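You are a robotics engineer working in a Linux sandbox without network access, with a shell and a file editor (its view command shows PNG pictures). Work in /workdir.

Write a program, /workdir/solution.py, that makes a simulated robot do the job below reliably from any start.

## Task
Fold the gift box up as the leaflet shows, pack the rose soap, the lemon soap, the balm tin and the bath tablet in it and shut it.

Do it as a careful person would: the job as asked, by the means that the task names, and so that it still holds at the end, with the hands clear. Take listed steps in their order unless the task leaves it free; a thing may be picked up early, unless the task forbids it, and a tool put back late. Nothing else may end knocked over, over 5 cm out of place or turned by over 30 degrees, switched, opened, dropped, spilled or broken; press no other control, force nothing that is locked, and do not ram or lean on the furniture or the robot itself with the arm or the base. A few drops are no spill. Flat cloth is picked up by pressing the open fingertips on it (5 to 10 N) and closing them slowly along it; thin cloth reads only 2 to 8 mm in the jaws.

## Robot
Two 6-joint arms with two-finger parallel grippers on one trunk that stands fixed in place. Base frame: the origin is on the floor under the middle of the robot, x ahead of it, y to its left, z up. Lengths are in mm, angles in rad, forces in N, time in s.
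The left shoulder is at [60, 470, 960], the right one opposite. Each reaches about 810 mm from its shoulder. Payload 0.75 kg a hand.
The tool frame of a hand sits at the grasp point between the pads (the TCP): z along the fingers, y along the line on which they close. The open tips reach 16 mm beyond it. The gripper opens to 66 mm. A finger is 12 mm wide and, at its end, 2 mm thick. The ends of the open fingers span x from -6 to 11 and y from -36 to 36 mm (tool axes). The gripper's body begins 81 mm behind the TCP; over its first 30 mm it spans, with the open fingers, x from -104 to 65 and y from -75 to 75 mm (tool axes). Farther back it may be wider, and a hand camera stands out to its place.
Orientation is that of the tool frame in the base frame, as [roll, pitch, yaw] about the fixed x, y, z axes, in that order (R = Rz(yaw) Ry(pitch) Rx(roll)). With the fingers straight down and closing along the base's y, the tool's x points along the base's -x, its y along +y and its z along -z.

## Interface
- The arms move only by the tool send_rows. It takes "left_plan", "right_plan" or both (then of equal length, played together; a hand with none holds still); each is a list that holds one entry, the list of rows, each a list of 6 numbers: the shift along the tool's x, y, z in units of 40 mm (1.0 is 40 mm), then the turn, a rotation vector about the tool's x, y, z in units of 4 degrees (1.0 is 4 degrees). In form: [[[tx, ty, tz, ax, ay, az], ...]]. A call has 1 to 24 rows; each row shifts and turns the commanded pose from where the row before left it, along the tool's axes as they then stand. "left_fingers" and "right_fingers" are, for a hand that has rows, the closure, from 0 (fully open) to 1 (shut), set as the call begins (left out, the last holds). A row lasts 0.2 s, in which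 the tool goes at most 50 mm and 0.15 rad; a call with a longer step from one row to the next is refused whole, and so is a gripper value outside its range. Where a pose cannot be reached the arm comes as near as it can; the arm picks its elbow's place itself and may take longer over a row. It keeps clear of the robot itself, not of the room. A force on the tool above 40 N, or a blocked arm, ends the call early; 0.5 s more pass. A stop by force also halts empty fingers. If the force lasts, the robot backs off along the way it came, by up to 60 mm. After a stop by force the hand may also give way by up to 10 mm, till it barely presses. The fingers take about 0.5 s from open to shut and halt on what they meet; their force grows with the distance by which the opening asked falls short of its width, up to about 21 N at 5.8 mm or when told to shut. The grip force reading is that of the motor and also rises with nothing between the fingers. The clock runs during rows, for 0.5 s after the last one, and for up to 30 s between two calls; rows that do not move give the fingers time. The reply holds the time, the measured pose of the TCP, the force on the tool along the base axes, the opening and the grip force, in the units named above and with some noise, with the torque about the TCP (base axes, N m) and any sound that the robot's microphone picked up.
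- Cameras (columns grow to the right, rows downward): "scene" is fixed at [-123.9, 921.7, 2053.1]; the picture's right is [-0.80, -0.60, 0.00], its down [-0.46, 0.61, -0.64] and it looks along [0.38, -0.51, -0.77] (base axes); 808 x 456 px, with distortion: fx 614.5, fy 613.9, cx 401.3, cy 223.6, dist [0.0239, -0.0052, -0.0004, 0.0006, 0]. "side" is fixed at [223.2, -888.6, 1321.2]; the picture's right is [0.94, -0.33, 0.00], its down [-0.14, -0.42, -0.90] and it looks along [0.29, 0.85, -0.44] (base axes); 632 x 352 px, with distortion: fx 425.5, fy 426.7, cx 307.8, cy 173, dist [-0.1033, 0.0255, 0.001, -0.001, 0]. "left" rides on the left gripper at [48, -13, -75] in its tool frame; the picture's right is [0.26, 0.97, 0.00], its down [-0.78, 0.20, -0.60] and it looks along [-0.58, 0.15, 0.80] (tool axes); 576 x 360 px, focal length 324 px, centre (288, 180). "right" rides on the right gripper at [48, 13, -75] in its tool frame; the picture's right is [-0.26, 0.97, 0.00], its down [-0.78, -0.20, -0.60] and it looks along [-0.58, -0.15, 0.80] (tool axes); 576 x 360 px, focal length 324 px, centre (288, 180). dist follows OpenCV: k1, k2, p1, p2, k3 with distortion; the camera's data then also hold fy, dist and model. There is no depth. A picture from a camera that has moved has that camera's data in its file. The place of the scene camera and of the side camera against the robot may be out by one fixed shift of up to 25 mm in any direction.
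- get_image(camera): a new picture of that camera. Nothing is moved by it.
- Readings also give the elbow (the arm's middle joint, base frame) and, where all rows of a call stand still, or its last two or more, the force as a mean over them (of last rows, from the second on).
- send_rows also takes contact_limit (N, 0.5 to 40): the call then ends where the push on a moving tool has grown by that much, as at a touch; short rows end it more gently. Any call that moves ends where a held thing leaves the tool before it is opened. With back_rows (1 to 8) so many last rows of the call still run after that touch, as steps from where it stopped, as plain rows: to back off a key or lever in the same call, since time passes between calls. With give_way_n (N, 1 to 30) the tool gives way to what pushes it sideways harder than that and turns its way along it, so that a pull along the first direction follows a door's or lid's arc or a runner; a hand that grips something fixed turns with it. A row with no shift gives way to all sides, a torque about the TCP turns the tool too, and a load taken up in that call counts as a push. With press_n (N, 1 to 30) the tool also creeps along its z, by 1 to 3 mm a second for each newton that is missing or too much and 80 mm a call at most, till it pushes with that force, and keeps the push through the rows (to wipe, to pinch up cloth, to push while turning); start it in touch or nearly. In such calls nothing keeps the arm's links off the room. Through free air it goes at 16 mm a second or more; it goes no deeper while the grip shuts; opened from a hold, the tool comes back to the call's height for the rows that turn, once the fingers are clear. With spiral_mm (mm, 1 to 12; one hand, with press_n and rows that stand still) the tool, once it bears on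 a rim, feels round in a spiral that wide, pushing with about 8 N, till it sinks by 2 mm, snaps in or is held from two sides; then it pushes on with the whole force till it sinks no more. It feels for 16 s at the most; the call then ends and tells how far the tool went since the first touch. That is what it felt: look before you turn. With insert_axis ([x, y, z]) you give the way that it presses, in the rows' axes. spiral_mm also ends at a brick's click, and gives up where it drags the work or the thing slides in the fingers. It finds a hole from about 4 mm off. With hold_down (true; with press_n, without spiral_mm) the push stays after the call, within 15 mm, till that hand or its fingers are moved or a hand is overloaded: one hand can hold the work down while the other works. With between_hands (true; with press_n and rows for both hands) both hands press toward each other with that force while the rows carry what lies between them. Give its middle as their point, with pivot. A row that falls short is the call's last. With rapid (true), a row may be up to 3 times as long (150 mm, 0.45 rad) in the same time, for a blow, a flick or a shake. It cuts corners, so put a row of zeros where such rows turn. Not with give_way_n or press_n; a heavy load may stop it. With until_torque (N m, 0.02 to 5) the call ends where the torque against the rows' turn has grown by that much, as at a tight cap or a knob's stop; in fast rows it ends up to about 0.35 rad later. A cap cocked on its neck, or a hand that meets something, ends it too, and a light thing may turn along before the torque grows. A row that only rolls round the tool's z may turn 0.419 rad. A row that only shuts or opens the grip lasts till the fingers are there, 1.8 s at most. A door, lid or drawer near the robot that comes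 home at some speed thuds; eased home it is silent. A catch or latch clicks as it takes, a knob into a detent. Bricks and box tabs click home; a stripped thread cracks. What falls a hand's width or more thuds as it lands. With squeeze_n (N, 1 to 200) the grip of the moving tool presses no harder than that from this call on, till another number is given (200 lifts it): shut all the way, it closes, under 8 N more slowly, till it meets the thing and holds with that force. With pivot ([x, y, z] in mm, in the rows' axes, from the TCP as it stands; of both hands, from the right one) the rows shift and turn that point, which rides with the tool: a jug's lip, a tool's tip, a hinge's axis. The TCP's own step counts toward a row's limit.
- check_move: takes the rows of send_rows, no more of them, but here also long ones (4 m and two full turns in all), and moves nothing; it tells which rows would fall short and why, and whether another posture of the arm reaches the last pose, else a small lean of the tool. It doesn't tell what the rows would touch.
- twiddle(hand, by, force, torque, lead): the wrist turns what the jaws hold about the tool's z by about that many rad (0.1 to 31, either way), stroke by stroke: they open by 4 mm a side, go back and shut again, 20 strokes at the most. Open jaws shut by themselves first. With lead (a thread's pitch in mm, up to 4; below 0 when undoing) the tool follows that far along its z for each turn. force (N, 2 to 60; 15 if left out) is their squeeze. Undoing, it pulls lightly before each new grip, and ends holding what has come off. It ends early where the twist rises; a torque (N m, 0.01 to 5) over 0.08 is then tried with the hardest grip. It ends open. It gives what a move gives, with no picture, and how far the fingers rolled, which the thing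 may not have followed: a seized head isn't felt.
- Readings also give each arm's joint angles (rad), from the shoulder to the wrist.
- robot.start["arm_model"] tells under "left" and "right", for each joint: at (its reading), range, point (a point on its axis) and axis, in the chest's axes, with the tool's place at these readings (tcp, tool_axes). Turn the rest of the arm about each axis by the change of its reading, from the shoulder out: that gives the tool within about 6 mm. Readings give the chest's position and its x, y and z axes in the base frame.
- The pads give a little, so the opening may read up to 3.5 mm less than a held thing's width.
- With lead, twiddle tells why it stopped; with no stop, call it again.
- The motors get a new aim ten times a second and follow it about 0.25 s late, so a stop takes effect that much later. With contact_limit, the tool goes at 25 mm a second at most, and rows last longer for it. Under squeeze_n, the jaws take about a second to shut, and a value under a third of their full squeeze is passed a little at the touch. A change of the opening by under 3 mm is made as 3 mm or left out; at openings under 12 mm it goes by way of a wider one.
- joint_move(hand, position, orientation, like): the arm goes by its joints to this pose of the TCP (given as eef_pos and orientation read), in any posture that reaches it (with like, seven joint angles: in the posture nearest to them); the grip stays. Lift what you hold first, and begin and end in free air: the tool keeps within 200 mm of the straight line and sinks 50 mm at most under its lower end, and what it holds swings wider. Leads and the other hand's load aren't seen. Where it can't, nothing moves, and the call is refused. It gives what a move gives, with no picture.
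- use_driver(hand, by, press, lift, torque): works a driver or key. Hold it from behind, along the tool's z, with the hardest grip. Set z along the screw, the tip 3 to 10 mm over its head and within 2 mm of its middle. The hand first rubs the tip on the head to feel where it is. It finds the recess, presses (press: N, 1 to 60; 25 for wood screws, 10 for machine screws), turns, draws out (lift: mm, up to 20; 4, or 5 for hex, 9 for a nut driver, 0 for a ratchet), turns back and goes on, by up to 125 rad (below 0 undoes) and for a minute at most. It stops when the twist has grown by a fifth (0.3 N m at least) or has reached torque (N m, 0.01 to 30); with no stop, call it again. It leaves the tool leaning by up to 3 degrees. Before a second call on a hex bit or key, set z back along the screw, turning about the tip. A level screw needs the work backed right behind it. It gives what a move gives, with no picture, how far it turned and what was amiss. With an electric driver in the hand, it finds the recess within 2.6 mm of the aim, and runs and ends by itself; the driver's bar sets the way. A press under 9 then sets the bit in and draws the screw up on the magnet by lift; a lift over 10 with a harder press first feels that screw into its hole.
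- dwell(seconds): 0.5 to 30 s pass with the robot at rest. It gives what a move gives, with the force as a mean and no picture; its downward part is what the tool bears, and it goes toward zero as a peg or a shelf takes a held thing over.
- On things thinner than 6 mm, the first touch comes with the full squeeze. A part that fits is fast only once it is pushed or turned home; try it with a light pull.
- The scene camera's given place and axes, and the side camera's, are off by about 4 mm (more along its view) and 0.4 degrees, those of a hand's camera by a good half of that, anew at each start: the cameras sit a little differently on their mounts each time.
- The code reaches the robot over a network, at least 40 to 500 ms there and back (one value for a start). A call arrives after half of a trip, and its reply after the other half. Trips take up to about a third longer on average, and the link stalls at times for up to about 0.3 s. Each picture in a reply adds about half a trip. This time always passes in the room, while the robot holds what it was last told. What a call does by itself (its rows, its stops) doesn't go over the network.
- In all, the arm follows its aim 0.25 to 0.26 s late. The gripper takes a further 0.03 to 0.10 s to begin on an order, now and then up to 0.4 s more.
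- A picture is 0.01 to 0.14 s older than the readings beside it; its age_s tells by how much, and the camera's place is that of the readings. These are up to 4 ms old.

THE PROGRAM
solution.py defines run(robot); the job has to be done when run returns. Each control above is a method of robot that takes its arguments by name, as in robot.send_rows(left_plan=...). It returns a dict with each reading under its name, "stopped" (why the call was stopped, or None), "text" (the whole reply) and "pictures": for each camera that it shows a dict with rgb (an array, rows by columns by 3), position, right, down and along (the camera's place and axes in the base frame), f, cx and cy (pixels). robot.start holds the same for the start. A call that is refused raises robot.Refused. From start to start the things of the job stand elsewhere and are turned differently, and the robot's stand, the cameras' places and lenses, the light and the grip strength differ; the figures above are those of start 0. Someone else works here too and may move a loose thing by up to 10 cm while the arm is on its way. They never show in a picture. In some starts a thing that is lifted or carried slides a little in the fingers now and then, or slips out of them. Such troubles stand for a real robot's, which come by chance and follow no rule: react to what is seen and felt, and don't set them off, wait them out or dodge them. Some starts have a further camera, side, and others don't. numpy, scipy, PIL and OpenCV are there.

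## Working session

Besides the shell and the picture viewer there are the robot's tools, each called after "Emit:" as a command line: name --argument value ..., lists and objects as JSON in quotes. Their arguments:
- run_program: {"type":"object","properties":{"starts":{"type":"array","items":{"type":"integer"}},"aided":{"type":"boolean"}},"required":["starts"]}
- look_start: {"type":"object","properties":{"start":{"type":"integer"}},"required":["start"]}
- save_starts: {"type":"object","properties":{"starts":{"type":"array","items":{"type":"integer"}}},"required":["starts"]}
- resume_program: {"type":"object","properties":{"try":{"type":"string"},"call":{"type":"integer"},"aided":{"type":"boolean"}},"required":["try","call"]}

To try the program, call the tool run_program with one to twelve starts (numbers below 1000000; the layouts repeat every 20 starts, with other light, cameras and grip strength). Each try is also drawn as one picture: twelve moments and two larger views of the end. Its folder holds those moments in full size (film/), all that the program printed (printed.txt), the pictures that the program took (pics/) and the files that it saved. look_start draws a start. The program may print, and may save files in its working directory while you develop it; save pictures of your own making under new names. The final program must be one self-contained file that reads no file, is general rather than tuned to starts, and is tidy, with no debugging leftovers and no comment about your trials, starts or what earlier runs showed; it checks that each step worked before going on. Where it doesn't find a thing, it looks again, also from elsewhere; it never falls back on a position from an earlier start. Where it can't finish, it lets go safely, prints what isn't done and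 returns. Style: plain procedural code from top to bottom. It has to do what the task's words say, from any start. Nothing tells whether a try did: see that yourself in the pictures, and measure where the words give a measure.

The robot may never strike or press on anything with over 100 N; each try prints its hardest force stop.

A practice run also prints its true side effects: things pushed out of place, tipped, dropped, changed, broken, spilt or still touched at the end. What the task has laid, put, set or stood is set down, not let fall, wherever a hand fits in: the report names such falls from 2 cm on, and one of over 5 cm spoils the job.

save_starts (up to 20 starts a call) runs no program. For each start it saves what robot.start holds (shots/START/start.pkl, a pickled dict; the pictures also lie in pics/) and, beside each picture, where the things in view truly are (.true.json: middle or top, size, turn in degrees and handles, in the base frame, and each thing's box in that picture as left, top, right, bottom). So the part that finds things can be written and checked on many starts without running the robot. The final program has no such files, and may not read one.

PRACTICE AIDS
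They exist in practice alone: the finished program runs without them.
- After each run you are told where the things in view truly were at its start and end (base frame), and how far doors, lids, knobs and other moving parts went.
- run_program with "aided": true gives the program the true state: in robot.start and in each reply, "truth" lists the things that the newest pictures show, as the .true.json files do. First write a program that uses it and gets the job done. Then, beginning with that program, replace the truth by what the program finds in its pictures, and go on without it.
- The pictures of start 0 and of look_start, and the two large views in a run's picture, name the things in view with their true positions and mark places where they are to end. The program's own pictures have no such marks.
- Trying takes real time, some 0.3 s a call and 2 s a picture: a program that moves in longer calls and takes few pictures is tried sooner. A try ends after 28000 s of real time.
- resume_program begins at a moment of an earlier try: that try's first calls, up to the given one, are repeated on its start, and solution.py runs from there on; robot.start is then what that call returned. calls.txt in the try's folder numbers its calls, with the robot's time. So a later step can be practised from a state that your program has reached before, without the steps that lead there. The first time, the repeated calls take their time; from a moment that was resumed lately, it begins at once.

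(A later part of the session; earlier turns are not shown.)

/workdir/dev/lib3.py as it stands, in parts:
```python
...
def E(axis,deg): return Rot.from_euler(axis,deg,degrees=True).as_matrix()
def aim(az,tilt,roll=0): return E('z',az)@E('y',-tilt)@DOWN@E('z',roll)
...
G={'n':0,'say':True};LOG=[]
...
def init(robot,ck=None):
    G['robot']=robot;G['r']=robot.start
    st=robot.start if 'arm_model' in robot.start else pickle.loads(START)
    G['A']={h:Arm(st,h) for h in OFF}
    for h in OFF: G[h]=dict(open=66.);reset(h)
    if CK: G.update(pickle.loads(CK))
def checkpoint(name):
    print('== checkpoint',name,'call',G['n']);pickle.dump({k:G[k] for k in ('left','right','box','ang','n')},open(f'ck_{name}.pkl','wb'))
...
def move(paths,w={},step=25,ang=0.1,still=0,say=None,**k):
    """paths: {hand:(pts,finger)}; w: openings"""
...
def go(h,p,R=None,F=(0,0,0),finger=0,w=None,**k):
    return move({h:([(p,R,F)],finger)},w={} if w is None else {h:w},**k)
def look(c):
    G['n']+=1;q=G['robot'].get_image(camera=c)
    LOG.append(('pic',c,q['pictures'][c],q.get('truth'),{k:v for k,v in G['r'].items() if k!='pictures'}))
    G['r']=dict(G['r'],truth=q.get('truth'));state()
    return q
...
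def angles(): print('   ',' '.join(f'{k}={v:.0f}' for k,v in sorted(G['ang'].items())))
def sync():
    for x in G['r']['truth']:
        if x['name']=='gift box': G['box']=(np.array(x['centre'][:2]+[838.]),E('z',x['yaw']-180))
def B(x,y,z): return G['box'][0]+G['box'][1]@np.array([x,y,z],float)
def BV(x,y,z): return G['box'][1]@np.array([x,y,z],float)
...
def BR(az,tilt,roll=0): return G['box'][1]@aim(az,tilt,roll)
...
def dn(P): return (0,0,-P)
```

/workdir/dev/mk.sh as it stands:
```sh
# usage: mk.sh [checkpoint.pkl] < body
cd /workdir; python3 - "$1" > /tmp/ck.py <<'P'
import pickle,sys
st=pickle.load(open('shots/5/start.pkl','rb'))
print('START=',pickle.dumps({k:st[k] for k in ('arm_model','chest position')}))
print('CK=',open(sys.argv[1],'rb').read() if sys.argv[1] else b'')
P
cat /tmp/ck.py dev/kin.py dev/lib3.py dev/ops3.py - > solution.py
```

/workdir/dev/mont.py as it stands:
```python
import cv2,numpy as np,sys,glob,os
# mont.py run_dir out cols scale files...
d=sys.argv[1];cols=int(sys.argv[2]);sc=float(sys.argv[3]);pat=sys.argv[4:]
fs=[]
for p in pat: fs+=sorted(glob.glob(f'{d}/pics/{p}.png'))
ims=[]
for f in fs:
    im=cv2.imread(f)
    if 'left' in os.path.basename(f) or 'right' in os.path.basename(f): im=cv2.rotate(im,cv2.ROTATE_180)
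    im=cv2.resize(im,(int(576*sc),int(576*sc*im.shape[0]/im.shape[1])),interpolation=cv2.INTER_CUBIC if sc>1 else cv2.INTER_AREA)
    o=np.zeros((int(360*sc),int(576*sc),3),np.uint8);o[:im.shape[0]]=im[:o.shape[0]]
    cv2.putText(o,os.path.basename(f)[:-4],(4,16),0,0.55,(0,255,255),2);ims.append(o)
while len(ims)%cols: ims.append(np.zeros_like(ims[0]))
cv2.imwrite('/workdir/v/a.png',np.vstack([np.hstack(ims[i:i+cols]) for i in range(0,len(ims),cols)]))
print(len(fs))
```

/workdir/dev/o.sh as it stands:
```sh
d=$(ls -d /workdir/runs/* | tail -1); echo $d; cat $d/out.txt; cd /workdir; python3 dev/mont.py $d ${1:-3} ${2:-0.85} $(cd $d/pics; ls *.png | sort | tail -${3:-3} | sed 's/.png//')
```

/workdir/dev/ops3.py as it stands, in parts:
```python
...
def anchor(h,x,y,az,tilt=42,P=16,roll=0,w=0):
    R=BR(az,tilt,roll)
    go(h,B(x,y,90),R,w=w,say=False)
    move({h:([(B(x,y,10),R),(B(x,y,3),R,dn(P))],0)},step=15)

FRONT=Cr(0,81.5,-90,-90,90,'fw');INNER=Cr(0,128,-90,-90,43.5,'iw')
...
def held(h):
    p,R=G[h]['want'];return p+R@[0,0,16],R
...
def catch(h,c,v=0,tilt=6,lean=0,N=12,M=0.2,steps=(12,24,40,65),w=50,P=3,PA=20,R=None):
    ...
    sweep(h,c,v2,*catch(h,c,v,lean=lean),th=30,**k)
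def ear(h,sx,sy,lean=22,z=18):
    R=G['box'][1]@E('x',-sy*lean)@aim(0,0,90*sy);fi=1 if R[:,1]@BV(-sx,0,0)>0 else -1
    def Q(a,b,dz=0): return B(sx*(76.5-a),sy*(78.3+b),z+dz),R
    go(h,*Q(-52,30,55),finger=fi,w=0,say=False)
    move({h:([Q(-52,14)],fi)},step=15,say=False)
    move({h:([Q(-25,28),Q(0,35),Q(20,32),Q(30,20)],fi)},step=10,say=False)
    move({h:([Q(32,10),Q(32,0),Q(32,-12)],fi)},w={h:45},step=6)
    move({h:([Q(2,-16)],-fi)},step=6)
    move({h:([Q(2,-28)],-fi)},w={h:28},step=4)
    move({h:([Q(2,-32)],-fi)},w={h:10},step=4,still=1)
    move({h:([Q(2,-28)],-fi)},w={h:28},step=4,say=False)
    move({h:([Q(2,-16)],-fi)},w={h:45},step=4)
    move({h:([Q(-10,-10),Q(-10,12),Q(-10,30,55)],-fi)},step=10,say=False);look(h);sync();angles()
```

View /workdir/v/a.png

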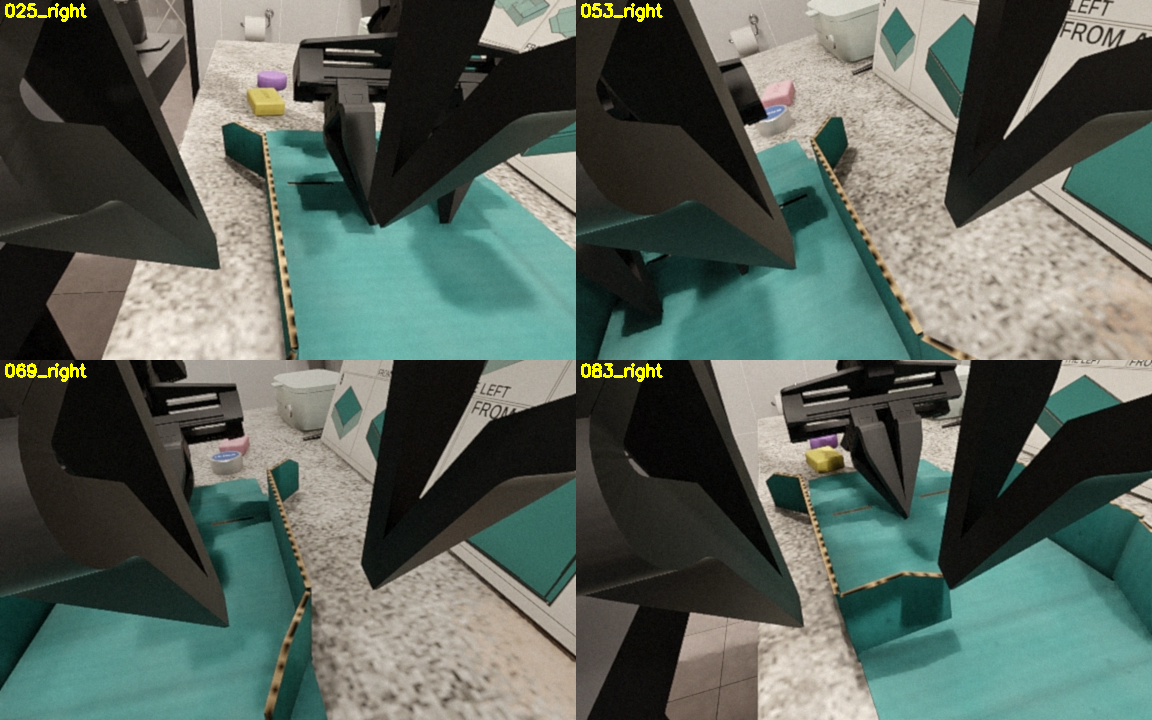

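```bash
cd /workdir && python3 - <<'E'
s=open('dev/ops3.py').read()
i=s.index('def ear(')
s=s[:i]+'''def unanchor(h,to=None):
    p,R=held(h)
    move({h:([(p,R),(p+[0,0,12],R),(p+[0,0,80],R)]+([(to,R)] if to is not None else []),0)},step=20,say=False);sync()
def ear(h,sx,sy,lean=22,z=18,wend=10):
    R=G['box'][1]@E('x',-sy*lean)@aim(0,0,90*sy);fi=1 if R[:,1]@BV(-sx,0,0)>0 else -1
    def Q(a,b,dz=0): return B(sx*(76.5-a),sy*(78.3+b),z+dz),R
    go(h,*Q(-50,14,55),finger=fi,w=0,say=False)
    move({h:([Q(-50,12),Q(-25,24),Q(0,30)],fi)},step=12,say=False)
    move({h:([Q(4,30),Q(8,29),Q(20,25),Q(28,14),Q(30,0),Q(30,-12)],fi)},w={h:45},step=6)
    move({h:([Q(2,-16)],-fi)},step=6)
    move({h:([Q(2,-28)],-fi)},w={h:28},step=4)
    move({h:([Q(2,-32)],-fi)},w={h:wend},step=4,still=1)
    move({h:([Q(2,-28)],-fi)},w={h:28},step=4,say=False)
    move({h:([Q(2,-16)],-fi)},w={h:45},step=4)
    move({h:([Q(-10,-10),Q(-10,12),Q(-10,30,55)],-fi)},step=10,say=False);look(h);sync();angles()
'''
open('dev/ops3.py','w').write(s)
E
sh dev/mk.sh runs/043_start5/ck_sides.pkl <<'E'
def run(robot):
    init(robot);look('scene');sync()
    unanchor('left')
    anchor('left',0,35,-90,P=12,w=50);sync()
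    ear('right',1,-1);ear('right',-1,-1)
    checkpoint('bears')
    go('right',B(0,-200,120),BR(90,42),say=False)
    unanchor('left',B(0,200,120))
    anchor('right',0,-35,90,P=12,w=50);sync()
    ear('left',1,1,wend=14);ear('left',-1,1,wend=14)
    checkpoint('ears');look('side')
E
```

```text
(no output)
```

Emit:
resume_program --try "043_start5" --call 40 --aided true

```text
start 5: the program ran to its end; ended at 168 s after 49 calls; force stops 1, the hardest at 40 N; side effects: guest box is still touched; picture: runs/044_start5/film.png
truly, at the start (base frame, mm): gift box middle [410.0, -100.0, 839.0], turned 180.0 degrees; rose soap middle [441.0, 216.0, 847.0], turned -105.0 degrees; gift box inside top [410.0, -102.0, 841.0], turned 180.0 degrees; lemon soap middle [341.0, 139.0, 847.0], turned -80.0 degrees; balm tin middle [426.0, 142.0, 847.0], turned -7.0 degrees; bath tablet middle [355.0, 224.0, 847.0], turned -4.0 degrees; gift box right front ear middle [312.0, 5.0, 839.0], turned to -0.0 degrees (shut 90.0, open 0.0); gift box right side middle [312.0, -100.0, 839.0], turned to 0.0 degrees (shut 90.0, open 0.0); gift box front wall middle [410.0, 3.0, 839.0], turned to -0.0 degrees (shut 90.0, open 0.0); gift box wall top middle [410.0, 28.0, 839.0], turned to 0.0 degrees (shut 90.0, open 0.0); gift box inner wall middle [410.0, 52.0, 839.0], turned to 0.0 degrees (shut 90.0, open 0.0); gift box right back ear middle [312.0, -203.0, 839.0], turned to 0.0 degrees (shut 90.0, open 0.0); UV steriliser start button middle [543.0, 300.0, 868.0], slid to -0.0 (shut 0.0, open 2.0); gift box back wall middle [410.0, -204.0, 839.0], turned to -0.0 degrees (shut 90.0, open 0.0); gift box left front ear middle [508.0, 5.0, 839.0], turned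 to -0.0 degrees (shut 90.0, open 0.0); gift box left side middle [508.0, -100.0, 839.0], turned to 0.0 degrees (shut 90.0, open 0.0)
truly, at the end (base frame, mm): gift box middle [461.0, -120.0, 840.0], turned 178.0 degrees; rose soap middle [441.0, 216.0, 847.0], turned -105.0 degrees; gift box inside top [460.0, -121.0, 841.0], turned 178.0 degrees; lemon soap middle [341.0, 139.0, 847.0], turned -80.0 degrees; balm tin middle [426.0, 142.0, 847.0], turned -7.0 degrees; bath tablet middle [355.0, 224.0, 847.0], turned -4.0 degrees; gift box right side middle [382.0, -118.0, 861.0], turned to 85.6 degrees (shut 90.0, open 0.0); gift box back wall middle [458.0, -223.0, 839.0], turned to -0.0 degrees (shut 90.0, open 0.0); gift box right front ear middle [399.0, -16.0, 862.0], turned to 30.3 degrees (shut 90.0, open 0.0); gift box right back ear middle [384.0, -220.0, 861.0], turned to 9.3 degrees (shut 90.0, open 0.0); gift box left side middle [538.0, -122.0, 861.0], turned to 87.1 degrees (shut 90.0, open 0.0); gift box left back ear middle [512.0, -200.0, 862.0], turned to 89.5 degrees (shut 90.0, open 0.0); gift box front wall middle [463.0, -16.0, 840.0], turned to 0.0 degrees (shut 90.0, open 0.0); gift box left front ear middle [520.0, -26.0, 862.0], turned to 50.1 degrees (shut 90.0, open 0.0); gift box wall top middle [464.0, 8.0, 840.0], turned to 1.3 degrees (shut 90.0, open 0.0); gift box inner wall middle [465.0, 33.0, 840.0], turned to 0.0 degrees (shut 90.0, open 0.0)
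truly, parts that move: gift box right front ear turns from 90 (shut) to 0 (open) degrees: -0 at the start, -74.3 to 55.9 on the way, 30.3 at the end; gift box right side turns from 90 (shut) to 0 (open) degrees: 0 at the start, 0 to 159.7 on the way, 85.6 at the end; gift box front wall turns from 90 (shut) to 0 (open) degrees: -0 at the start, -1.8 to 2.6 on the way, 0 at the end; gift box wall top turns from 90 (shut) to 0 (open) degrees: 0 at the start, 0 to 1.4 on the way, 1.3 at the end; gift box inner wall turns from 90 (shut) to 0 (open) degrees: 0 at the start, 0 to 0 on the way, 0 at the end; gift box right back ear turns from 90 (shut) to 0 (open) degrees: 0 at the start, -67.9 to 40.2 on the way, 9.3 at the end; UV steriliser start button slides from 0 (shut) to 2 (open) mm: -0 at the start, -0 to -0 on the way, -0 at the end; gift box back wall turns from 90 (shut) to 0 (open) degrees: -0 at the start, -11.7 to 0.4 on the way, -0 at the end
```

```bash
cd /workdir && sh dev/o.sh 2 1 4
```

```text
/workdir/runs/044_start5
l [ 0 35  3] e[3 4 0] F[ 1  3 18] o50  | 379,-84 y2 
r [ 47 -66  18] e[-1 -2 -3] F[-4 -3  1] o45  | 378,-85 y2 lbe=118 ls=86 
r [ 75 -62  18] e[ 2  0 -1] F[ 6  3 -1] o46  | 378,-85 y2 lbe=116 ls=88 
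r [ 74 -50  18] e[-1 -1 -3] F[-3 -2  0] o28  | 375,-85 y0 lbe=144 
r [ 75 -46  18] e[-2 -1 -4] F[-4 -2  0] o10  | 374,-86 y-1 lbe=172 ls=82 
r [ 75 -62  18] e[-3  5 -1] F[4 4 0] o45  | 374,-86 y-1 lbe=123 ls=85 
    lbe=90 lfe=-37 ls=85 rbe=-33 rfe=-36 rs=85
r [-47 -66  18] e[  9 -25  -3] F[-13 -28  15] o44  | 392,-73 y4 t2 rbe=39 fw=2 rs=106 bw=-11 
r [-74 -62  18] e[  6 -21  -3] F[-14 -28  16] o44  | 402,-66 y7 t2 
r [-75 -50  18] e[ 19 -30  -3] F[-10 -31  13] o27  | 402,-66 y7 t2 rs=104 
r [-75 -46  18] e[ 15 -21  -5] F[  2 -15   4] o10  | 402,-66 y6 rs=95 bw=-2 
r [-74 -62  18] e[-3 -3 -3] F[-2 -2  1] o44  | 410,-59 y11 t1 
    bw=-4 fw=2 lbe=90 lfe=-37 ls=85 rbe=10 rfe=-36 rs=85
== checkpoint bears call 64
r [  0 -35   3] e[-3  3  9] F[-7 -4 24] o49  | 410,-68 y13 ls=92 
l [46 66 18] e[15 22  2] F[-8 18  5] o46  | 419,-71 y10 lfe=72 lbe=94 
l [74 62 18] e[31 31  3] F[8 5 1] o45  | 419,-72 y10 
l [75 50 18] e[23 30 -2] F[-7 18  3] o28  | 422,-73 y8 lfe=85 lbe=98 
l [74 46 18] e[22 29 -3] F[-4 14  1] o13  | 424,-74 y7 lbe=100 
l [74 62 18] e[17 17  1] F[ 4  1 -1] o45  | 423,-75 y8 
    bw=0 fw=1 lbe=100 lfe=85 ls=92 rbe=10 rfe=-36 rs=85
!! stopped in row 13 (left hand): the force on the tool passed its limit at 40 N (the readings are from after the stop); the commanded pose is now the measured one []
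l [-46  66  18] e[ 8 23 -1] F[-1  2  0] o45  | 444,-95 y2 rfe=40 rs=95 lbe=110 fw=-2 lfe=50 
l [-75  62  18] e[0 0 2] F[-3  5  0] o45  | 451,-112 y1 rfe=56 rs=89 lbe=90 ls=87 
l [-75  50  18] e[0 0 3] F[-3  4  0] o28  | 455,-119 y0 rfe=30 rs=86 fw=-0 
l [-74  46  18] e[-1  0  3] F[-3  5  0] o14  | 456,-119 y0 
l [-75  62  18] e[ 0 -3  6] F[ 2 -4  0] o45  | 461,-120 y-2 
    bw=0 fw=-0 lbe=90 lfe=50 ls=87 rbe=10 rfe=30 rs=86
== checkpoint ears call 88
4
```

```bash
cd /workdir && python3 - <<'E'
s=open('dev/ops3.py').read()
i=s.index('def ear(')
s=s[:i]+'''def ear(h,sx,sy,lean=22,z=12,wend=10):
    R0=G['box'][1]@E('x',-sy*lean)@aim(0,0,90*sy);fi=1 if R0[:,1]@BV(-sx,0,0)>0 else -1
    def Q(a,b,dz=0,t=0): return B(sx*(76.5-a),sy*(78.3+b),z+dz),Rot.from_rotvec(BV(0,sx,0)*np.radians(t)).as_matrix()@R0
    go(h,*Q(-44,38,50,10),finger=-fi,w=54,say=False)
    move({h:([Q(-44,28,0,10),Q(-22,32,0,10),Q(0,38,0,10),Q(20,34,0,10),Q(34,18,0,10),Q(38,0,0,10)],-fi)},step=10)
    move({h:([Q(34,18,0,10),Q(20,40,15,10),Q(15,50,45,5),Q(-40,52,45)],-fi)},step=15)
    move({h:([Q(12,42),Q(28,28),Q(37,10),Q(36,-4),Q(34,-12)],fi)},step=8)
    move({h:([Q(-3,-16)],-fi)},w={h:42},step=6)
    move({h:([Q(-2,-28)],-fi)},w={h:28},step=4)
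    move({h:([Q(-2,-32)],-fi)},w={h:wend},step=4,still=1)
    move({h:([Q(-2,-28)],-fi)},w={h:28},step=4,say=False)
    move({h:([Q(-6,-16)],-fi)},w={h:46},step=4,say=False)
    move({h:([Q(-10,-10),Q(-10,16),Q(-10,30,55)],-fi)},step=10,say=False);look(h);sync();angles()
'''
open('dev/ops3.py','w').write(s)
E
sh dev/mk.sh runs/043_start5/ck_sides.pkl <<'E'
def run(robot):
    init(robot);look('scene');sync()
    unanchor('left')
    anchor('left',0,35,-90,P=12,w=50);sync()
    ear('right',1,-1);ear('right',-1,-1)
    checkpoint('bears')
    go('right',B(0,-200,120),BR(90,42),say=False)
    unanchor('left',B(0,200,120))
    anchor('right',0,-35,90,P=12,w=50);sync()
    ear('left',1,1,wend=14);ear('left',-1,1,wend=14)
    checkpoint('ears');look('side')
E
```

```text
(no output)
```

Emit:
resume_program --try "043_start5" --call 40 --aided true

```text
start 5: the program ran to its end; ended at 189 s after 53 calls; force stops 0; side effects: guest box right back ear is still touched; picture: runs/045_start5/film.png
truly, at the start (base frame, mm): gift box middle [410.0, -100.0, 839.0], turned 180.0 degrees; rose soap middle [441.0, 216.0, 847.0], turned -105.0 degrees; gift box inside top [410.0, -102.0, 841.0], turned 180.0 degrees; lemon soap middle [341.0, 139.0, 847.0], turned -80.0 degrees; balm tin middle [426.0, 142.0, 847.0], turned -7.0 degrees; bath tablet middle [355.0, 224.0, 847.0], turned -4.0 degrees; gift box right front ear middle [312.0, 5.0, 839.0], turned to -0.0 degrees (shut 90.0, open 0.0); gift box right side middle [312.0, -100.0, 839.0], turned to 0.0 degrees (shut 90.0, open 0.0); gift box front wall middle [410.0, 3.0, 839.0], turned to -0.0 degrees (shut 90.0, open 0.0); gift box wall top middle [410.0, 28.0, 839.0], turned to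 0.0 degrees (shut 90.0, open 0.0); gift box inner wall middle [410.0, 52.0, 839.0], turned to 0.0 degrees (shut 90.0, open 0.0); gift box right back ear middle [312.0, -203.0, 839.0], turned to 0.0 degrees (shut 90.0, open 0.0); UV steriliser start button middle [543.0, 300.0, 868.0], slid to -0.0 (shut 0.0, open 2.0); gift box back wall middle [410.0, -204.0, 839.0], turned to -0.0 degrees (shut 90.0, open 0.0); gift box left front ear middle [508.0, 5.0, 839.0], turned to -0.0 degrees (shut 90.0, open 0.0); gift box left side middle [508.0, -100.0, 839.0], turned to 0.0 degrees (shut 90.0, open 0.0)
truly, at the end (base frame, mm): gift box middle [401.0, -115.0, 840.0], turned 165.0 degrees; rose soap middle [441.0, 216.0, 847.0], turned -105.0 degrees; gift box inside top [401.0, -117.0, 841.0], turned 165.0 degrees; lemon soap middle [341.0, 139.0, 847.0], turned -80.0 degrees; balm tin middle [426.0, 142.0, 847.0], turned -7.0 degrees; bath tablet middle [355.0, 224.0, 847.0], turned -4.0 degrees; gift box right side middle [328.0, -96.0, 861.0], turned to 92.6 degrees (shut 90.0, open 0.0); gift box right back ear middle [332.0, -169.0, 860.0], turned to 112.1 degrees (shut 90.0, open 0.0); gift box left back ear middle [433.0, -204.0, 862.0], turned to 90.0 degrees (shut 90.0, open 0.0); gift box left side middle [476.0, -135.0, 861.0], turned to 87.1 degrees (shut 90.0, open 0.0); gift box back wall middle [375.0, -215.0, 840.0], turned to 0.5 degrees (shut 90.0, open 0.0); gift box right front ear middle [375.0, -20.0, 860.0], turned to 73.1 degrees (shut 90.0, open 0.0); gift box left front ear middle [470.0, -51.0, 863.0], turned to 86.2 degrees (shut 90.0, open 0.0); gift box front wall middle [427.0, -15.0, 840.0], turned to -1.2 degrees (shut 90.0, open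 0.0); gift box wall top middle [433.0, 9.0, 840.0], turned to 1.2 degrees (shut 90.0, open 0.0); gift box inner wall middle [440.0, 33.0, 840.0], turned to 0.1 degrees (shut 90.0, open 0.0)
truly, parts that move: gift box right front ear turns from 90 (shut) to 0 (open) degrees: -0 at the start, -35.6 to 73.2 on the way, 73.1 at the end; gift box right side turns from 90 (shut) to 0 (open) degrees: 0 at the start, 0 to 92.6 on the way, 92.6 at the end; gift box front wall turns from 90 (shut) to 0 (open) degrees: -0 at the start, -1.7 to -0 on the way, -1.2 at the end; gift box wall top turns from 90 (shut) to 0 (open) degrees: 0 at the start, 0 to 1.2 on the way, 1.2 at the end; gift box inner wall turns from 90 (shut) to 0 (open) degrees: 0 at the start, 0 to 0.1 on the way, 0.1 at the end; gift box right back ear turns from 90 (shut) to 0 (open) degrees: 0 at the start, -33.4 to 170.4 on the way, 112.1 at the end; UV steriliser start button slides from 0 (shut) to 2 (open) mm: -0 at the start, -0 to -0 on the way, -0 at the end; gift box back wall turns from 90 (shut) to 0 (open) degrees: -0 at the start, -0 to 0.8 on the way, 0.5 at the end
```

```bash
cd /workdir && sh dev/o.sh 2 1 4
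```

```text
/workdir/runs/045_start5
l [ 0 35  3] e[2 5 0] F[-2  4 18] o50  | 379,-84 y2 
r [ 38 -78  12] e[-2  0 -3] F[-3 -2  0] o54  | 379,-84 y2 lbe=96 
r [ 117 -130   57] e[-2  0 -4] F[-4 -1  1] o54  | 379,-84 y2 lbe=47 
r [ 43 -66  12] e[-3 -1 -3] F[-3 -3  1] o54  | 379,-84 y2 lbe=112 
r [ 79 -62  12] e[ 0  0 -1] F[ 4  1 -2] o42  | 379,-84 y2 lbe=116 ls=84 
r [ 79 -50  12] e[-1 -1 -2] F[-4 -4  0] o28  | 378,-84 y2 lbe=142 ls=87 
r [ 78 -46  12] e[-2 -1 -2] F[-4 -2  0] o10  | 377,-85 y1 lbe=171 ls=84 
    lbe=92 lfe=-37 ls=84 rbe=-33 rfe=-36 rs=85
r [-38 -78  12] e[-2 -1 -2] F[-2 -3  0] o54  | 377,-85 y1 rbe=96 
r [-117 -130   57] e[-1  1 -2] F[ 3  2 -1] o54  | 377,-85 y1 rbe=47 rs=83 
r [-43 -66  12] e[-1 -1 -2] F[-1 -4  1] o54  | 377,-85 y1 rbe=115 
r [-80 -62  12] e[-2 -1 -2] F[-3 -3  0] o42  | 377,-85 y1 rbe=118 
r [-79 -50  12] e[-1 -1 -1] F[-2 -4  0] o29  | 378,-85 y1 rbe=141 rs=85 
r [-79 -46  12] e[ 1 -1 -1] F[ 4  2 -1] o10  | 379,-84 y2 rbe=170 rs=83 
    lbe=92 lfe=-37 ls=84 rbe=88 rfe=-36 rs=83
== checkpoint bears call 66
r [  0 -35   3] e[ 2  8 17] F[ 1  0 29] o47  | 379,-84 y2 lbe=98 rbe=92 rs=91 
l [39 78 12] e[1 2 0] F[-4  5  1] o54  | 379,-84 y2 lfe=95 ls=86 
l [116 130  57] e[-1  0  0] F[-4  4 -1] o54  | 379,-84 y2 lfe=47 
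l [43 66 12] e[1 1 1] F[-5  6  0] o54  | 379,-84 y2 lfe=116 
l [79 62 12] e[ 3 -1  4] F[ 5 -5 -1] o42  | 379,-84 y2 lfe=121 
l [78 50 12] e[1 1 1] F[-5  6 -1] o28  | 379,-86 y3 lfe=145 ls=91 lbe=90 rs=92 
l [79 46 12] e[ 1 -1  2] F[-5  6  0] o14  | 379,-86 y3 lfe=169 
    lbe=90 lfe=86 ls=91 rbe=92 rfe=-36 rs=92
l [-38  78  12] e[ 7 14 -4] F[-6 19  7] o54  | 385,-92 y-2 rfe=68 rbe=98 
l [-116  130   57] e[-1  0 -3] F[ 2 -3 -1] o54  | 385,-93 y-2 
l [-43  66  12] e[16 18 -2] F[-4 19  8] o54  | 392,-100 y-6 rfe=72 rbe=102 ls=87 
l [-79  62  12] e[15 17 -5] F[-5 18  5] o42  | 395,-104 y-9 rbe=104 
l [-78  50  12] e[26 26 -8] F[-3 24  5] o28  | 398,-108 y-11 rbe=107 
l [-79  46  12] e[34 30 -9] F[-2 24  5] o14  | 397,-109 y-11 
    fw=-2 lbe=90 lfe=86 ls=87 rbe=112 rfe=72 rs=92
== checkpoint ears call 92
4
```

```bash
cd /workdir && wc -l runs/045*/calls.txt && sh dev/mk.sh runs/045_start5/ck_bears.pkl <<'E'
def run(robot):
    init(robot);look('scene');sync()
    go('right',B(0,-200,120),BR(90,42),say=False)
    unanchor('left',B(0,200,120))
    anchor('right',0,-28,90,P=14,tilt=40);sync()
    ear('left',1,1,wend=14);ear('left',-1,1,wend=14)
    checkpoint('ears');look('side')
E
```

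```text
93 runs/045_start5/calls.txt
```

Emit:
resume_program --try "045_start5" --call 66 --aided true

```text
start 5: the program ran to its end; ended at 189 s after 28 calls; force stops 0; side effects: guest box is still touched; picture: runs/046_start5/film.png
truly, at the start (base frame, mm): gift box middle [410.0, -100.0, 839.0], turned 180.0 degrees; rose soap middle [441.0, 216.0, 847.0], turned -105.0 degrees; gift box inside top [410.0, -102.0, 841.0], turned 180.0 degrees; lemon soap middle [341.0, 139.0, 847.0], turned -80.0 degrees; balm tin middle [426.0, 142.0, 847.0], turned -7.0 degrees; bath tablet middle [355.0, 224.0, 847.0], turned -4.0 degrees; gift box right front ear middle [312.0, 5.0, 839.0], turned to -0.0 degrees (shut 90.0, open 0.0); gift box right side middle [312.0, -100.0, 839.0], turned to 0.0 degrees (shut 90.0, open 0.0); gift box front wall middle [410.0, 3.0, 839.0], turned to -0.0 degrees (shut 90.0, open 0.0); gift box wall top middle [410.0, 28.0, 839.0], turned to 0.0 degrees (shut 90.0, open 0.0); gift box inner wall middle [410.0, 52.0, 839.0], turned to 0.0 degrees (shut 90.0, open 0.0); gift box right back ear middle [312.0, -203.0, 839.0], turned to 0.0 degrees (shut 90.0, open 0.0); UV steriliser start button middle [543.0, 300.0, 868.0], slid to -0.0 (shut 0.0, open 2.0); gift box back wall middle [410.0, -204.0, 839.0], turned to -0.0 degrees (shut 90.0, open 0.0); gift box left front ear middle [508.0, 5.0, 839.0], turned to -0.0 degrees (shut 90.0, open 0.0); gift box left side middle [508.0, -100.0, 839.0], turned to 0.0 degrees (shut 90.0, open 0.0)
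truly, at the end (base frame, mm): gift box middle [381.0, -83.0, 839.0], turned -178.0 degrees; rose soap middle [441.0, 216.0, 847.0], turned -105.0 degrees; gift box inside top [381.0, -85.0, 841.0], turned -178.0 degrees; lemon soap middle [341.0, 139.0, 847.0], turned -80.0 degrees; balm tin middle [426.0, 142.0, 847.0], turned -7.0 degrees; bath tablet middle [355.0, 224.0, 847.0], turned -4.0 degrees; gift box right back ear middle [329.0, -165.0, 863.0], turned to 87.8 degrees (shut 90.0, open 0.0); gift box back wall middle [385.0, -187.0, 840.0], turned to 0.0 degrees (shut 90.0, open 0.0); gift box right front ear middle [326.0, -5.0, 864.0], turned to 85.3 degrees (shut 90.0, open 0.0); gift box left back ear middle [438.0, -159.0, 863.0], turned to 91.6 degrees (shut 90.0, open 0.0); gift box right side middle [302.0, -86.0, 861.0], turned to 83.8 degrees (shut 90.0, open 0.0); gift box left side middle [459.0, -80.0, 861.0], turned to 83.8 degrees (shut 90.0, open 0.0); gift box front wall middle [377.0, 20.0, 840.0], turned to 0.0 degrees (shut 90.0, open 0.0); gift box wall top middle [376.0, 45.0, 840.0], turned to -0.0 degrees (shut 90.0, open 0.0); gift box inner wall middle [375.0, 69.0, 840.0], turned to -0.0 degrees (shut 90.0, open 0.0); gift box left front ear middle [430.0, -1.0, 864.0], turned to 85.2 degrees (shut 90.0, open 0.0)
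truly, parts that move: gift box right front ear turns from 90 (shut) to 0 (open) degrees: -0 at the start, -35.6 to 162.4 on the way, 85.3 at the end; gift box right side turns from 90 (shut) to 0 (open) degrees: 0 at the start, 0 to 90.1 on the way, 83.8 at the end; gift box front wall turns from 90 (shut) to 0 (open) degrees: -0 at the start, -0 to -0 on the way, 0 at the end; gift box wall top turns from 90 (shut) to 0 (open) degrees: 0 at the start, 0 to 0 on the way, -0 at the end; gift box inner wall turns from 90 (shut) to 0 (open) degrees: 0 at the start, 0 to 0 on the way, -0 at the end; gift box right back ear turns from 90 (shut) to 0 (open) degrees: 0 at the start, -33.4 to 170.4 on the way, 87.8 at the end; UV steriliser start button slides from 0 (shut) to 2 (open) mm: -0 at the start, -0 to -0 on the way, -0 at the end; gift box back wall turns from 90 (shut) to 0 (open) degrees: -0 at the start, -0 to -0 on the way, 0 at the end
```

```bash
cd /workdir && sh dev/o.sh 2 1 4
```

```text
/workdir/runs/046_start5
r [  0 -28   3] e[-3  1  6] F[-4 -9 31] o0  | 380,-84 y2 
l [39 78 12] e[0 1 0] F[-2  6  0] o54  | 380,-84 y2 lfe=97 ls=87 
l [116 130  57] e[-2  1  0] F[-4  4 -1] o54  | 380,-84 y2 lfe=48 
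l [43 66 12] e[2 1 2] F[-5  5 -1] o54  | 380,-84 y2 lfe=117 ls=85 
l [79 62 12] e[ 3 -1  4] F[ 6 -6 -2] o42  | 380,-84 y2 lfe=122 ls=83 
l [78 50 12] e[1 0 3] F[-4  6  0] o28  | 380,-84 y2 lfe=144 ls=86 
l [79 46 12] e[1 0 3] F[-5  7  0] o14  | 380,-84 y2 lfe=165 
    lbe=92 lfe=85 ls=84 rbe=88 rfe=-36 rs=83
l [-38  78  12] e[ 0  3 -3] F[-3  5  0] o54  | 380,-84 y2 rfe=95 
l [-117  130   57] e[ 0  0 -1] F[ 2 -4  0] o54  | 380,-83 y2 rfe=46 
l [-43  66  12] e[ 2  3 -2] F[-1  4  1] o54  | 380,-83 y2 rfe=111 
l [-79  62  12] e[-2  2 -2] F[-2  3 -1] o42  | 380,-83 y2 rfe=118 
l [-79  50  12] e[ 0  2 -2] F[-3  5  0] o28  | 380,-83 y2 rfe=141 rs=90 
l [-78  46  12] e[ 0  3 -2] F[-2  5  1] o14  | 381,-83 y2 rfe=162 
    lbe=92 lfe=85 ls=84 rbe=88 rfe=85 rs=84
== checkpoint ears call 93
4
```

View /workdir/v/a.png

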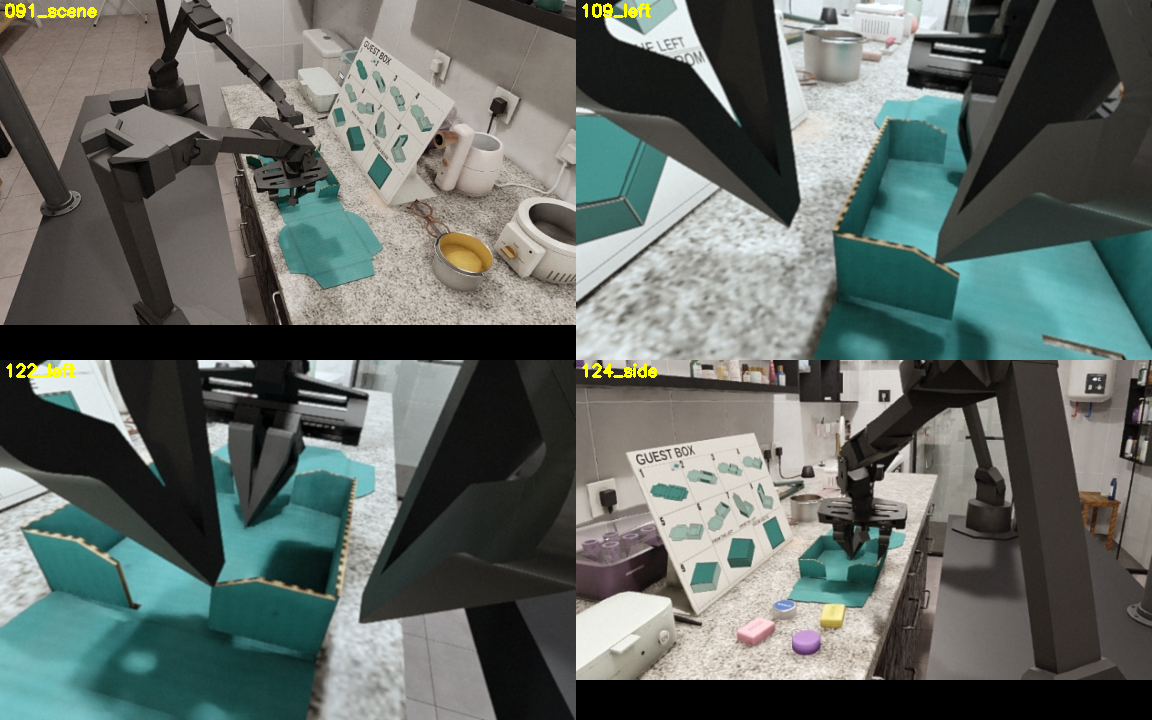

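```bash
cd /workdir && cat >> dev/ops3.py <<'E'
def FQ(y,z,t,f=(0,0)): return B(0,y,z),FRONT.R(t),BV(0,*f)
def front1(h):
    go(h,*FQ(180,40,30),finger=1,w=24,say=False)
    go(h,*FQ(176,4,30),finger=1,step=12)
    move({h:([FQ(165,6,30),FQ(157,18,30,(-2,3)),FQ(150,34,30,(-2,3))],1)},step=5)
    move({h:([FQ(81.5+75*np.cos(a),1.5+75*np.sin(a),30,(-2.5*np.sin(a),2.5*np.cos(a))) for a in np.radians([40,55,70,85,100])],1)},step=7)
    move({h:([FQ(56,71,30,(-4,-3)),FQ(48,60,30,(-3,-5))],1)},step=5)
    move({h:([FQ(60,72,30),FQ(85,78,30),FQ(130,78,30)],1)},step=12)
def front2(h):
    go(h,*FQ(128,66,30),finger=-1,w=50)
    move({h:([FQ(100,70,30,(-2,0)),FQ(80,72,30,(-2,0)),FQ(62,71,30,(-3,-1))],-1)},step=8)
    move({h:([FQ(52,63,30,(-3,-4)),FQ(46,54,30,(-1,-6))],-1)},step=5)
    look('side')
    move({h:([FQ(45,44,25,(0,-6))],-1)},w={h:43},step=4)
    move({h:([FQ(47,34,18,(0,-6))],-1)},w={h:38},step=4)
    look('side');checkpoint('fc')
    move({h:([FQ(53,25,10,(0,-4))],-1)},w={h:30},step=4)
    move({h:([FQ(62,18,4,(0,-2))],-1)},w={h:20},step=4)
    move({h:([FQ(73,14,0)],-1)},w={h:4},step=4,still=2)
    look('side')
    move({h:([FQ(78,14,0)],0)},w={h:30},step=4,still=1)
    go(h,*FQ(78,80,0));look(h);sync();angles()
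E
sh dev/mk.sh runs/046_start5/ck_ears.pkl <<'E'
def run(robot):
    init(robot);look('scene');sync()
    p,R=held('right');go('right',p+[0,0,5],R,dn(14))
    catch('left',INNER,tilt=10,N=8,M=0.15,steps=(12,24,45),w=45,PA=14)
    front1('left');checkpoint('fa')
    front2('left');checkpoint('front')
E
```

```text
(no output)
```

Emit:
resume_program --try "046_start5" --call 93 --aided true

```text
start 5: the program ran to its end; ended at 236 s after 30 calls; force stops 0; side effects: guest box is still touched; picture: runs/047_start5/film.png
truly, at the start (base frame, mm): gift box middle [410.0, -100.0, 839.0], turned 180.0 degrees; rose soap middle [441.0, 216.0, 847.0], turned -105.0 degrees; gift box inside top [410.0, -102.0, 841.0], turned 180.0 degrees; lemon soap middle [341.0, 139.0, 847.0], turned -80.0 degrees; balm tin middle [426.0, 142.0, 847.0], turned -7.0 degrees; bath tablet middle [355.0, 224.0, 847.0], turned -4.0 degrees; gift box right front ear middle [312.0, 5.0, 839.0], turned to -0.0 degrees (shut 90.0, open 0.0); gift box right side middle [312.0, -100.0, 839.0], turned to 0.0 degrees (shut 90.0, open 0.0); gift box front wall middle [410.0, 3.0, 839.0], turned to -0.0 degrees (shut 90.0, open 0.0); gift box wall top middle [410.0, 28.0, 839.0], turned to 0.0 degrees (shut 90.0, open 0.0); gift box inner wall middle [410.0, 52.0, 839.0], turned to 0.0 degrees (shut 90.0, open 0.0); gift box right back ear middle [312.0, -203.0, 839.0], turned to 0.0 degrees (shut 90.0, open 0.0); UV steriliser start button middle [543.0, 300.0, 868.0], slid to -0.0 (shut 0.0, open 2.0); gift box back wall middle [410.0, -204.0, 839.0], turned to -0.0 degrees (shut 90.0, open 0.0); gift box left front ear middle [508.0, 5.0, 839.0], turned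 to -0.0 degrees (shut 90.0, open 0.0); gift box left side middle [508.0, -100.0, 839.0], turned to 0.0 degrees (shut 90.0, open 0.0)
truly, at the end (base frame, mm): gift box middle [380.0, -87.0, 839.0], turned -178.0 degrees; rose soap middle [441.0, 216.0, 847.0], turned -105.0 degrees; gift box inside top [380.0, -89.0, 841.0], turned -178.0 degrees; lemon soap middle [341.0, 139.0, 847.0], turned -80.0 degrees; balm tin middle [426.0, 142.0, 847.0], turned -7.0 degrees; bath tablet middle [355.0, 224.0, 847.0], turned -4.0 degrees; gift box right back ear middle [328.0, -168.0, 863.0], turned to 87.7 degrees (shut 90.0, open 0.0); gift box back wall middle [383.0, -190.0, 839.0], turned to 0.0 degrees (shut 90.0, open 0.0); gift box left back ear middle [437.0, -163.0, 863.0], turned to 91.5 degrees (shut 90.0, open 0.0); gift box right side middle [301.0, -89.0, 861.0], turned to 83.8 degrees (shut 90.0, open 0.0); gift box left side middle [459.0, -85.0, 861.0], turned to 83.8 degrees (shut 90.0, open 0.0); gift box left front ear middle [430.0, -5.0, 864.0], turned to 85.1 degrees (shut 90.0, open 0.0); gift box right front ear middle [326.0, -8.0, 864.0], turned to 85.3 degrees (shut 90.0, open 0.0); gift box front wall middle [377.0, 16.0, 839.0], turned to -0.0 degrees (shut 90.0, open 0.0); gift box wall top middle [377.0, 41.0, 840.0], turned to 3.8 degrees (shut 90.0, open 0.0); gift box inner wall middle [376.0, 65.0, 841.0], turned to -0.3 degrees (shut 90.0, open 0.0)
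truly, parts that move: gift box right front ear turns from 90 (shut) to 0 (open) degrees: -0 at the start, -35.6 to 162.4 on the way, 85.3 at the end; gift box right side turns from 90 (shut) to 0 (open) degrees: 0 at the start, 0 to 90.1 on the way, 83.8 at the end; gift box front wall turns from 90 (shut) to 0 (open) degrees: -0 at the start, -0 to 3.9 on the way, -0 at the end; gift box wall top turns from 90 (shut) to 0 (open) degrees: 0 at the start, -0.1 to 17.8 on the way, 3.8 at the end; gift box inner wall turns from 90 (shut) to 0 (open) degrees: 0 at the start, -0.3 to 14.7 on the way, -0.3 at the end; gift box right back ear turns from 90 (shut) to 0 (open) degrees: 0 at the start, 0 to 87.9 on the way, 87.7 at the end; UV steriliser start button slides from 0 (shut) to 2 (open) mm: -0 at the start, -0 to -0 on the way, -0 at the end; gift box back wall turns from 90 (shut) to 0 (open) degrees: -0 at the start, -0 to -0 on the way, 0 at the end
```

```bash
cd /workdir && sh dev/o.sh 2 1 4
```

```text
/workdir/runs/047_start5
r [ -2 -29   8] e[-2  1  1] F[3 3 9] o0  | 380,-84 y2 
l [  0 172  -4] e[-1  0  0] F[2 7 1] o45 r [ -2 -29   8] e[-3  0  1] F[ 3 -6 11] o0  | 380,-85 y2 
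z0 -4.4 du 0.3
l [  0 170   5] e[-1 -1  1] F[-1 10 -1] o45 r [ -2 -29   8] e[-3  0  1] F[ 2 -7 11] o0  | 380,-86 y2 iw=3 wt=4 fw=3 
l [  0 167  13] e[-1 -1  1] F[-1 12  0] o45 r [ -2 -29   8] e[-3 -1  1] F[ 0 -6 12] o0  | 380,-87 y2 iw=8 wt=9 
l [  0 158  26] e[-1  3 -1] F[-4 15  4] o45 r [ -2 -29   8] e[-3 -1  1] F[ 1 -5 11] o0  | 380,-87 y2 iw=15 wt=18 
l [  0 184   6] e[ 0 -3  2] F[ 4 -4  0] o44 r [ -2 -29   8] e[-3 -1  1] F[ 1  0 12] o0  | 380,-87 y2 iw=-0 wt=4 fw=-0 
l [  0 176   4] e[0 0 0] F[0 0 2] o24  | 380,-87 y2 
l [  0 150  34] e[-3 -6  6] F[-1  0 -2] o24  | 380,-87 y2 
l [ 0 68 75] e[-7 -5  0] F[-3  4 -1] o24  | 380,-87 y2 
l [ 0 48 60] e[-10  -3 -10] F[-2  4 -1] o24  | 380,-87 y2 
l [  0 130  78] e[-1 -1  1] F[ 3 -4  0] o24  | 380,-87 y2 
== checkpoint fa call 109
l [  0 128  66] e[-1  0  1] F[ 3 -3 -1] o50  | 380,-87 y2 
l [ 0 62 71] e[-9 -4 -1] F[-2  5 -1] o50  | 380,-87 y2 
l [ 0 46 54] e[ -9   2 -14] F[-3  3  0] o50  | 380,-87 y2 
l [ 0 45 44] e[ -4   7 -15] F[-3  4  0] o43  | 380,-87 y2 
l [ 0 47 34] e[ -4   6 -13] F[-4  5 -1] o38  | 380,-87 y2 
== checkpoint fc call 116
l [ 0 53 25] e[-2  3 -7] F[-3  6  0] o30  | 380,-87 y2 
l [ 0 62 18] e[-1  1 -3] F[-3  6 -1] o20  | 380,-87 y2 
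l [ 0 73 14] e[ 0 -1  3] F[-4  7  0] o4  | 380,-87 y2 
l [ 0 78 14] e[-1 -4  5] F[ 5 -7 -1] o30  | 380,-87 y2 
l [ 0 78 80] e[-1 -3  2] F[-4  6 -1] o30  | 380,-87 y2 
    fw=-0 iw=-0 lbe=92 lfe=85 ls=84 rbe=88 rfe=85 rs=84 wt=4
== checkpoint front call 123
4
```

```bash
cd /workdir && sed -i 's/def FQ(y,z,t,f=(0,0)): return B(0,y,z)/def FQ(y,z,t,f=(0,0)): return B(0,y,z-4)/' dev/ops3.py && sh dev/mk.sh runs/046_start5/ck_ears.pkl <<'E'
def run(robot):
    init(robot);look('scene');sync()
    p,R=held('right');go('right',p+[0,0,5],R,dn(18))
    catch('left',INNER,tilt=10,N=7,M=0.17,steps=(20,45,60,72),w=45,PA=18);sync();checkpoint('fcatch')
    if G['ang']['wt']<10:return
    front1('left');checkpoint('fa');sync()
    front2('left');checkpoint('front')
E
```

```text
(no output)
```

Emit:
resume_program --try "046_start5" --call 93 --aided true

```text
start 5: the program ran to its end; ended at 238 s after 31 calls; force stops 0; side effects: guest box is still touched; guest box inner is still touched; picture: runs/048_start5/film.png
truly, at the start (base frame, mm): gift box middle [410.0, -100.0, 839.0], turned 180.0 degrees; rose soap middle [441.0, 216.0, 847.0], turned -105.0 degrees; gift box inside top [410.0, -102.0, 841.0], turned 180.0 degrees; lemon soap middle [341.0, 139.0, 847.0], turned -80.0 degrees; balm tin middle [426.0, 142.0, 847.0], turned -7.0 degrees; bath tablet middle [355.0, 224.0, 847.0], turned -4.0 degrees; gift box right front ear middle [312.0, 5.0, 839.0], turned to -0.0 degrees (shut 90.0, open 0.0); gift box right side middle [312.0, -100.0, 839.0], turned to 0.0 degrees (shut 90.0, open 0.0); gift box front wall middle [410.0, 3.0, 839.0], turned to -0.0 degrees (shut 90.0, open 0.0); gift box wall top middle [410.0, 28.0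, 839.0], turned to 0.0 degrees (shut 90.0, open 0.0); gift box inner wall middle [410.0, 52.0, 839.0], turned to 0.0 degrees (shut 90.0, open 0.0); gift box right back ear middle [312.0, -203.0, 839.0], turned to 0.0 degrees (shut 90.0, open 0.0); UV steriliser start button middle [543.0, 300.0, 868.0], slid to -0.0 (shut 0.0, open 2.0); gift box back wall middle [410.0, -204.0, 839.0], turned to -0.0 degrees (shut 90.0, open 0.0); gift box left front ear middle [508.0, 5.0, 839.0], turned to -0.0 degrees (shut 90.0, open 0.0); gift box left side middle [508.0, -100.0, 839.0], turned to 0.0 degrees (shut 90.0, open 0.0)
truly, at the end (base frame, mm): gift box middle [380.0, -86.0, 839.0], turned -178.0 degrees; rose soap middle [441.0, 216.0, 847.0], turned -105.0 degrees; gift box inside top [380.0, -88.0, 841.0], turned -178.0 degrees; lemon soap middle [341.0, 139.0, 847.0], turned -80.0 degrees; balm tin middle [426.0, 142.0, 847.0], turned -7.0 degrees; bath tablet middle [355.0, 224.0, 847.0], turned -4.0 degrees; gift box inner wall middle [377.0, 9.0, 904.0], turned to 1.3 degrees (shut 90.0, open 0.0); gift box wall top middle [377.0, 16.0, 880.0], turned to 44.9 degrees (shut 90.0, open 0.0); gift box right back ear middle [328.0, -167.0, 863.0], turned to 87.8 degrees (shut 90.0, open 0.0); gift box back wall middle [383.0, -189.0, 840.0], turned to 0.1 degrees (shut 90.0, open 0.0); gift box left back ear middle [436.0, -162.0, 863.0], turned to 91.5 degrees (shut 90.0, open 0.0); gift box front wall middle [377.0, 6.0, 858.0], turned to 60.1 degrees (shut 90.0, open 0.0); gift box right side middle [301.0, -89.0, 861.0], turned to 84.3 degrees (shut 90.0, open 0.0); gift box left side middle [458.0, -84.0, 861.0], turned to 84.5 degrees (shut 90.0, open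 0.0); gift box left front ear middle [429.0, -4.0, 863.0], turned to 85.2 degrees (shut 90.0, open 0.0); gift box right front ear middle [326.0, -7.0, 864.0], turned to 85.3 degrees (shut 90.0, open 0.0)
truly, parts that move: gift box right front ear turns from 90 (shut) to 0 (open) degrees: -0 at the start, -0 to 127.4 on the way, 85.3 at the end; gift box right side turns from 90 (shut) to 0 (open) degrees: 0 at the start, 0 to 84.3 on the way, 84.3 at the end; gift box front wall turns from 90 (shut) to 0 (open) degrees: -0 at the start, -0 to 93.1 on the way, 60.1 at the end; gift box wall top turns from 90 (shut) to 0 (open) degrees: 0 at the start, 0 to 77.8 on the way, 44.9 at the end; gift box inner wall turns from 90 (shut) to 0 (open) degrees: 0 at the start, -0.7 to 14.9 on the way, 1.3 at the end; gift box right back ear turns from 90 (shut) to 0 (open) degrees: 0 at the start, 0 to 87.8 on the way, 87.8 at the end; UV steriliser start button slides from 0 (shut) to 2 (open) mm: -0 at the start, -0 to -0 on the way, -0 at the end; gift box back wall turns from 90 (shut) to 0 (open) degrees: -0 at the start, -0 to 0.1 on the way, 0.1 at the end
```

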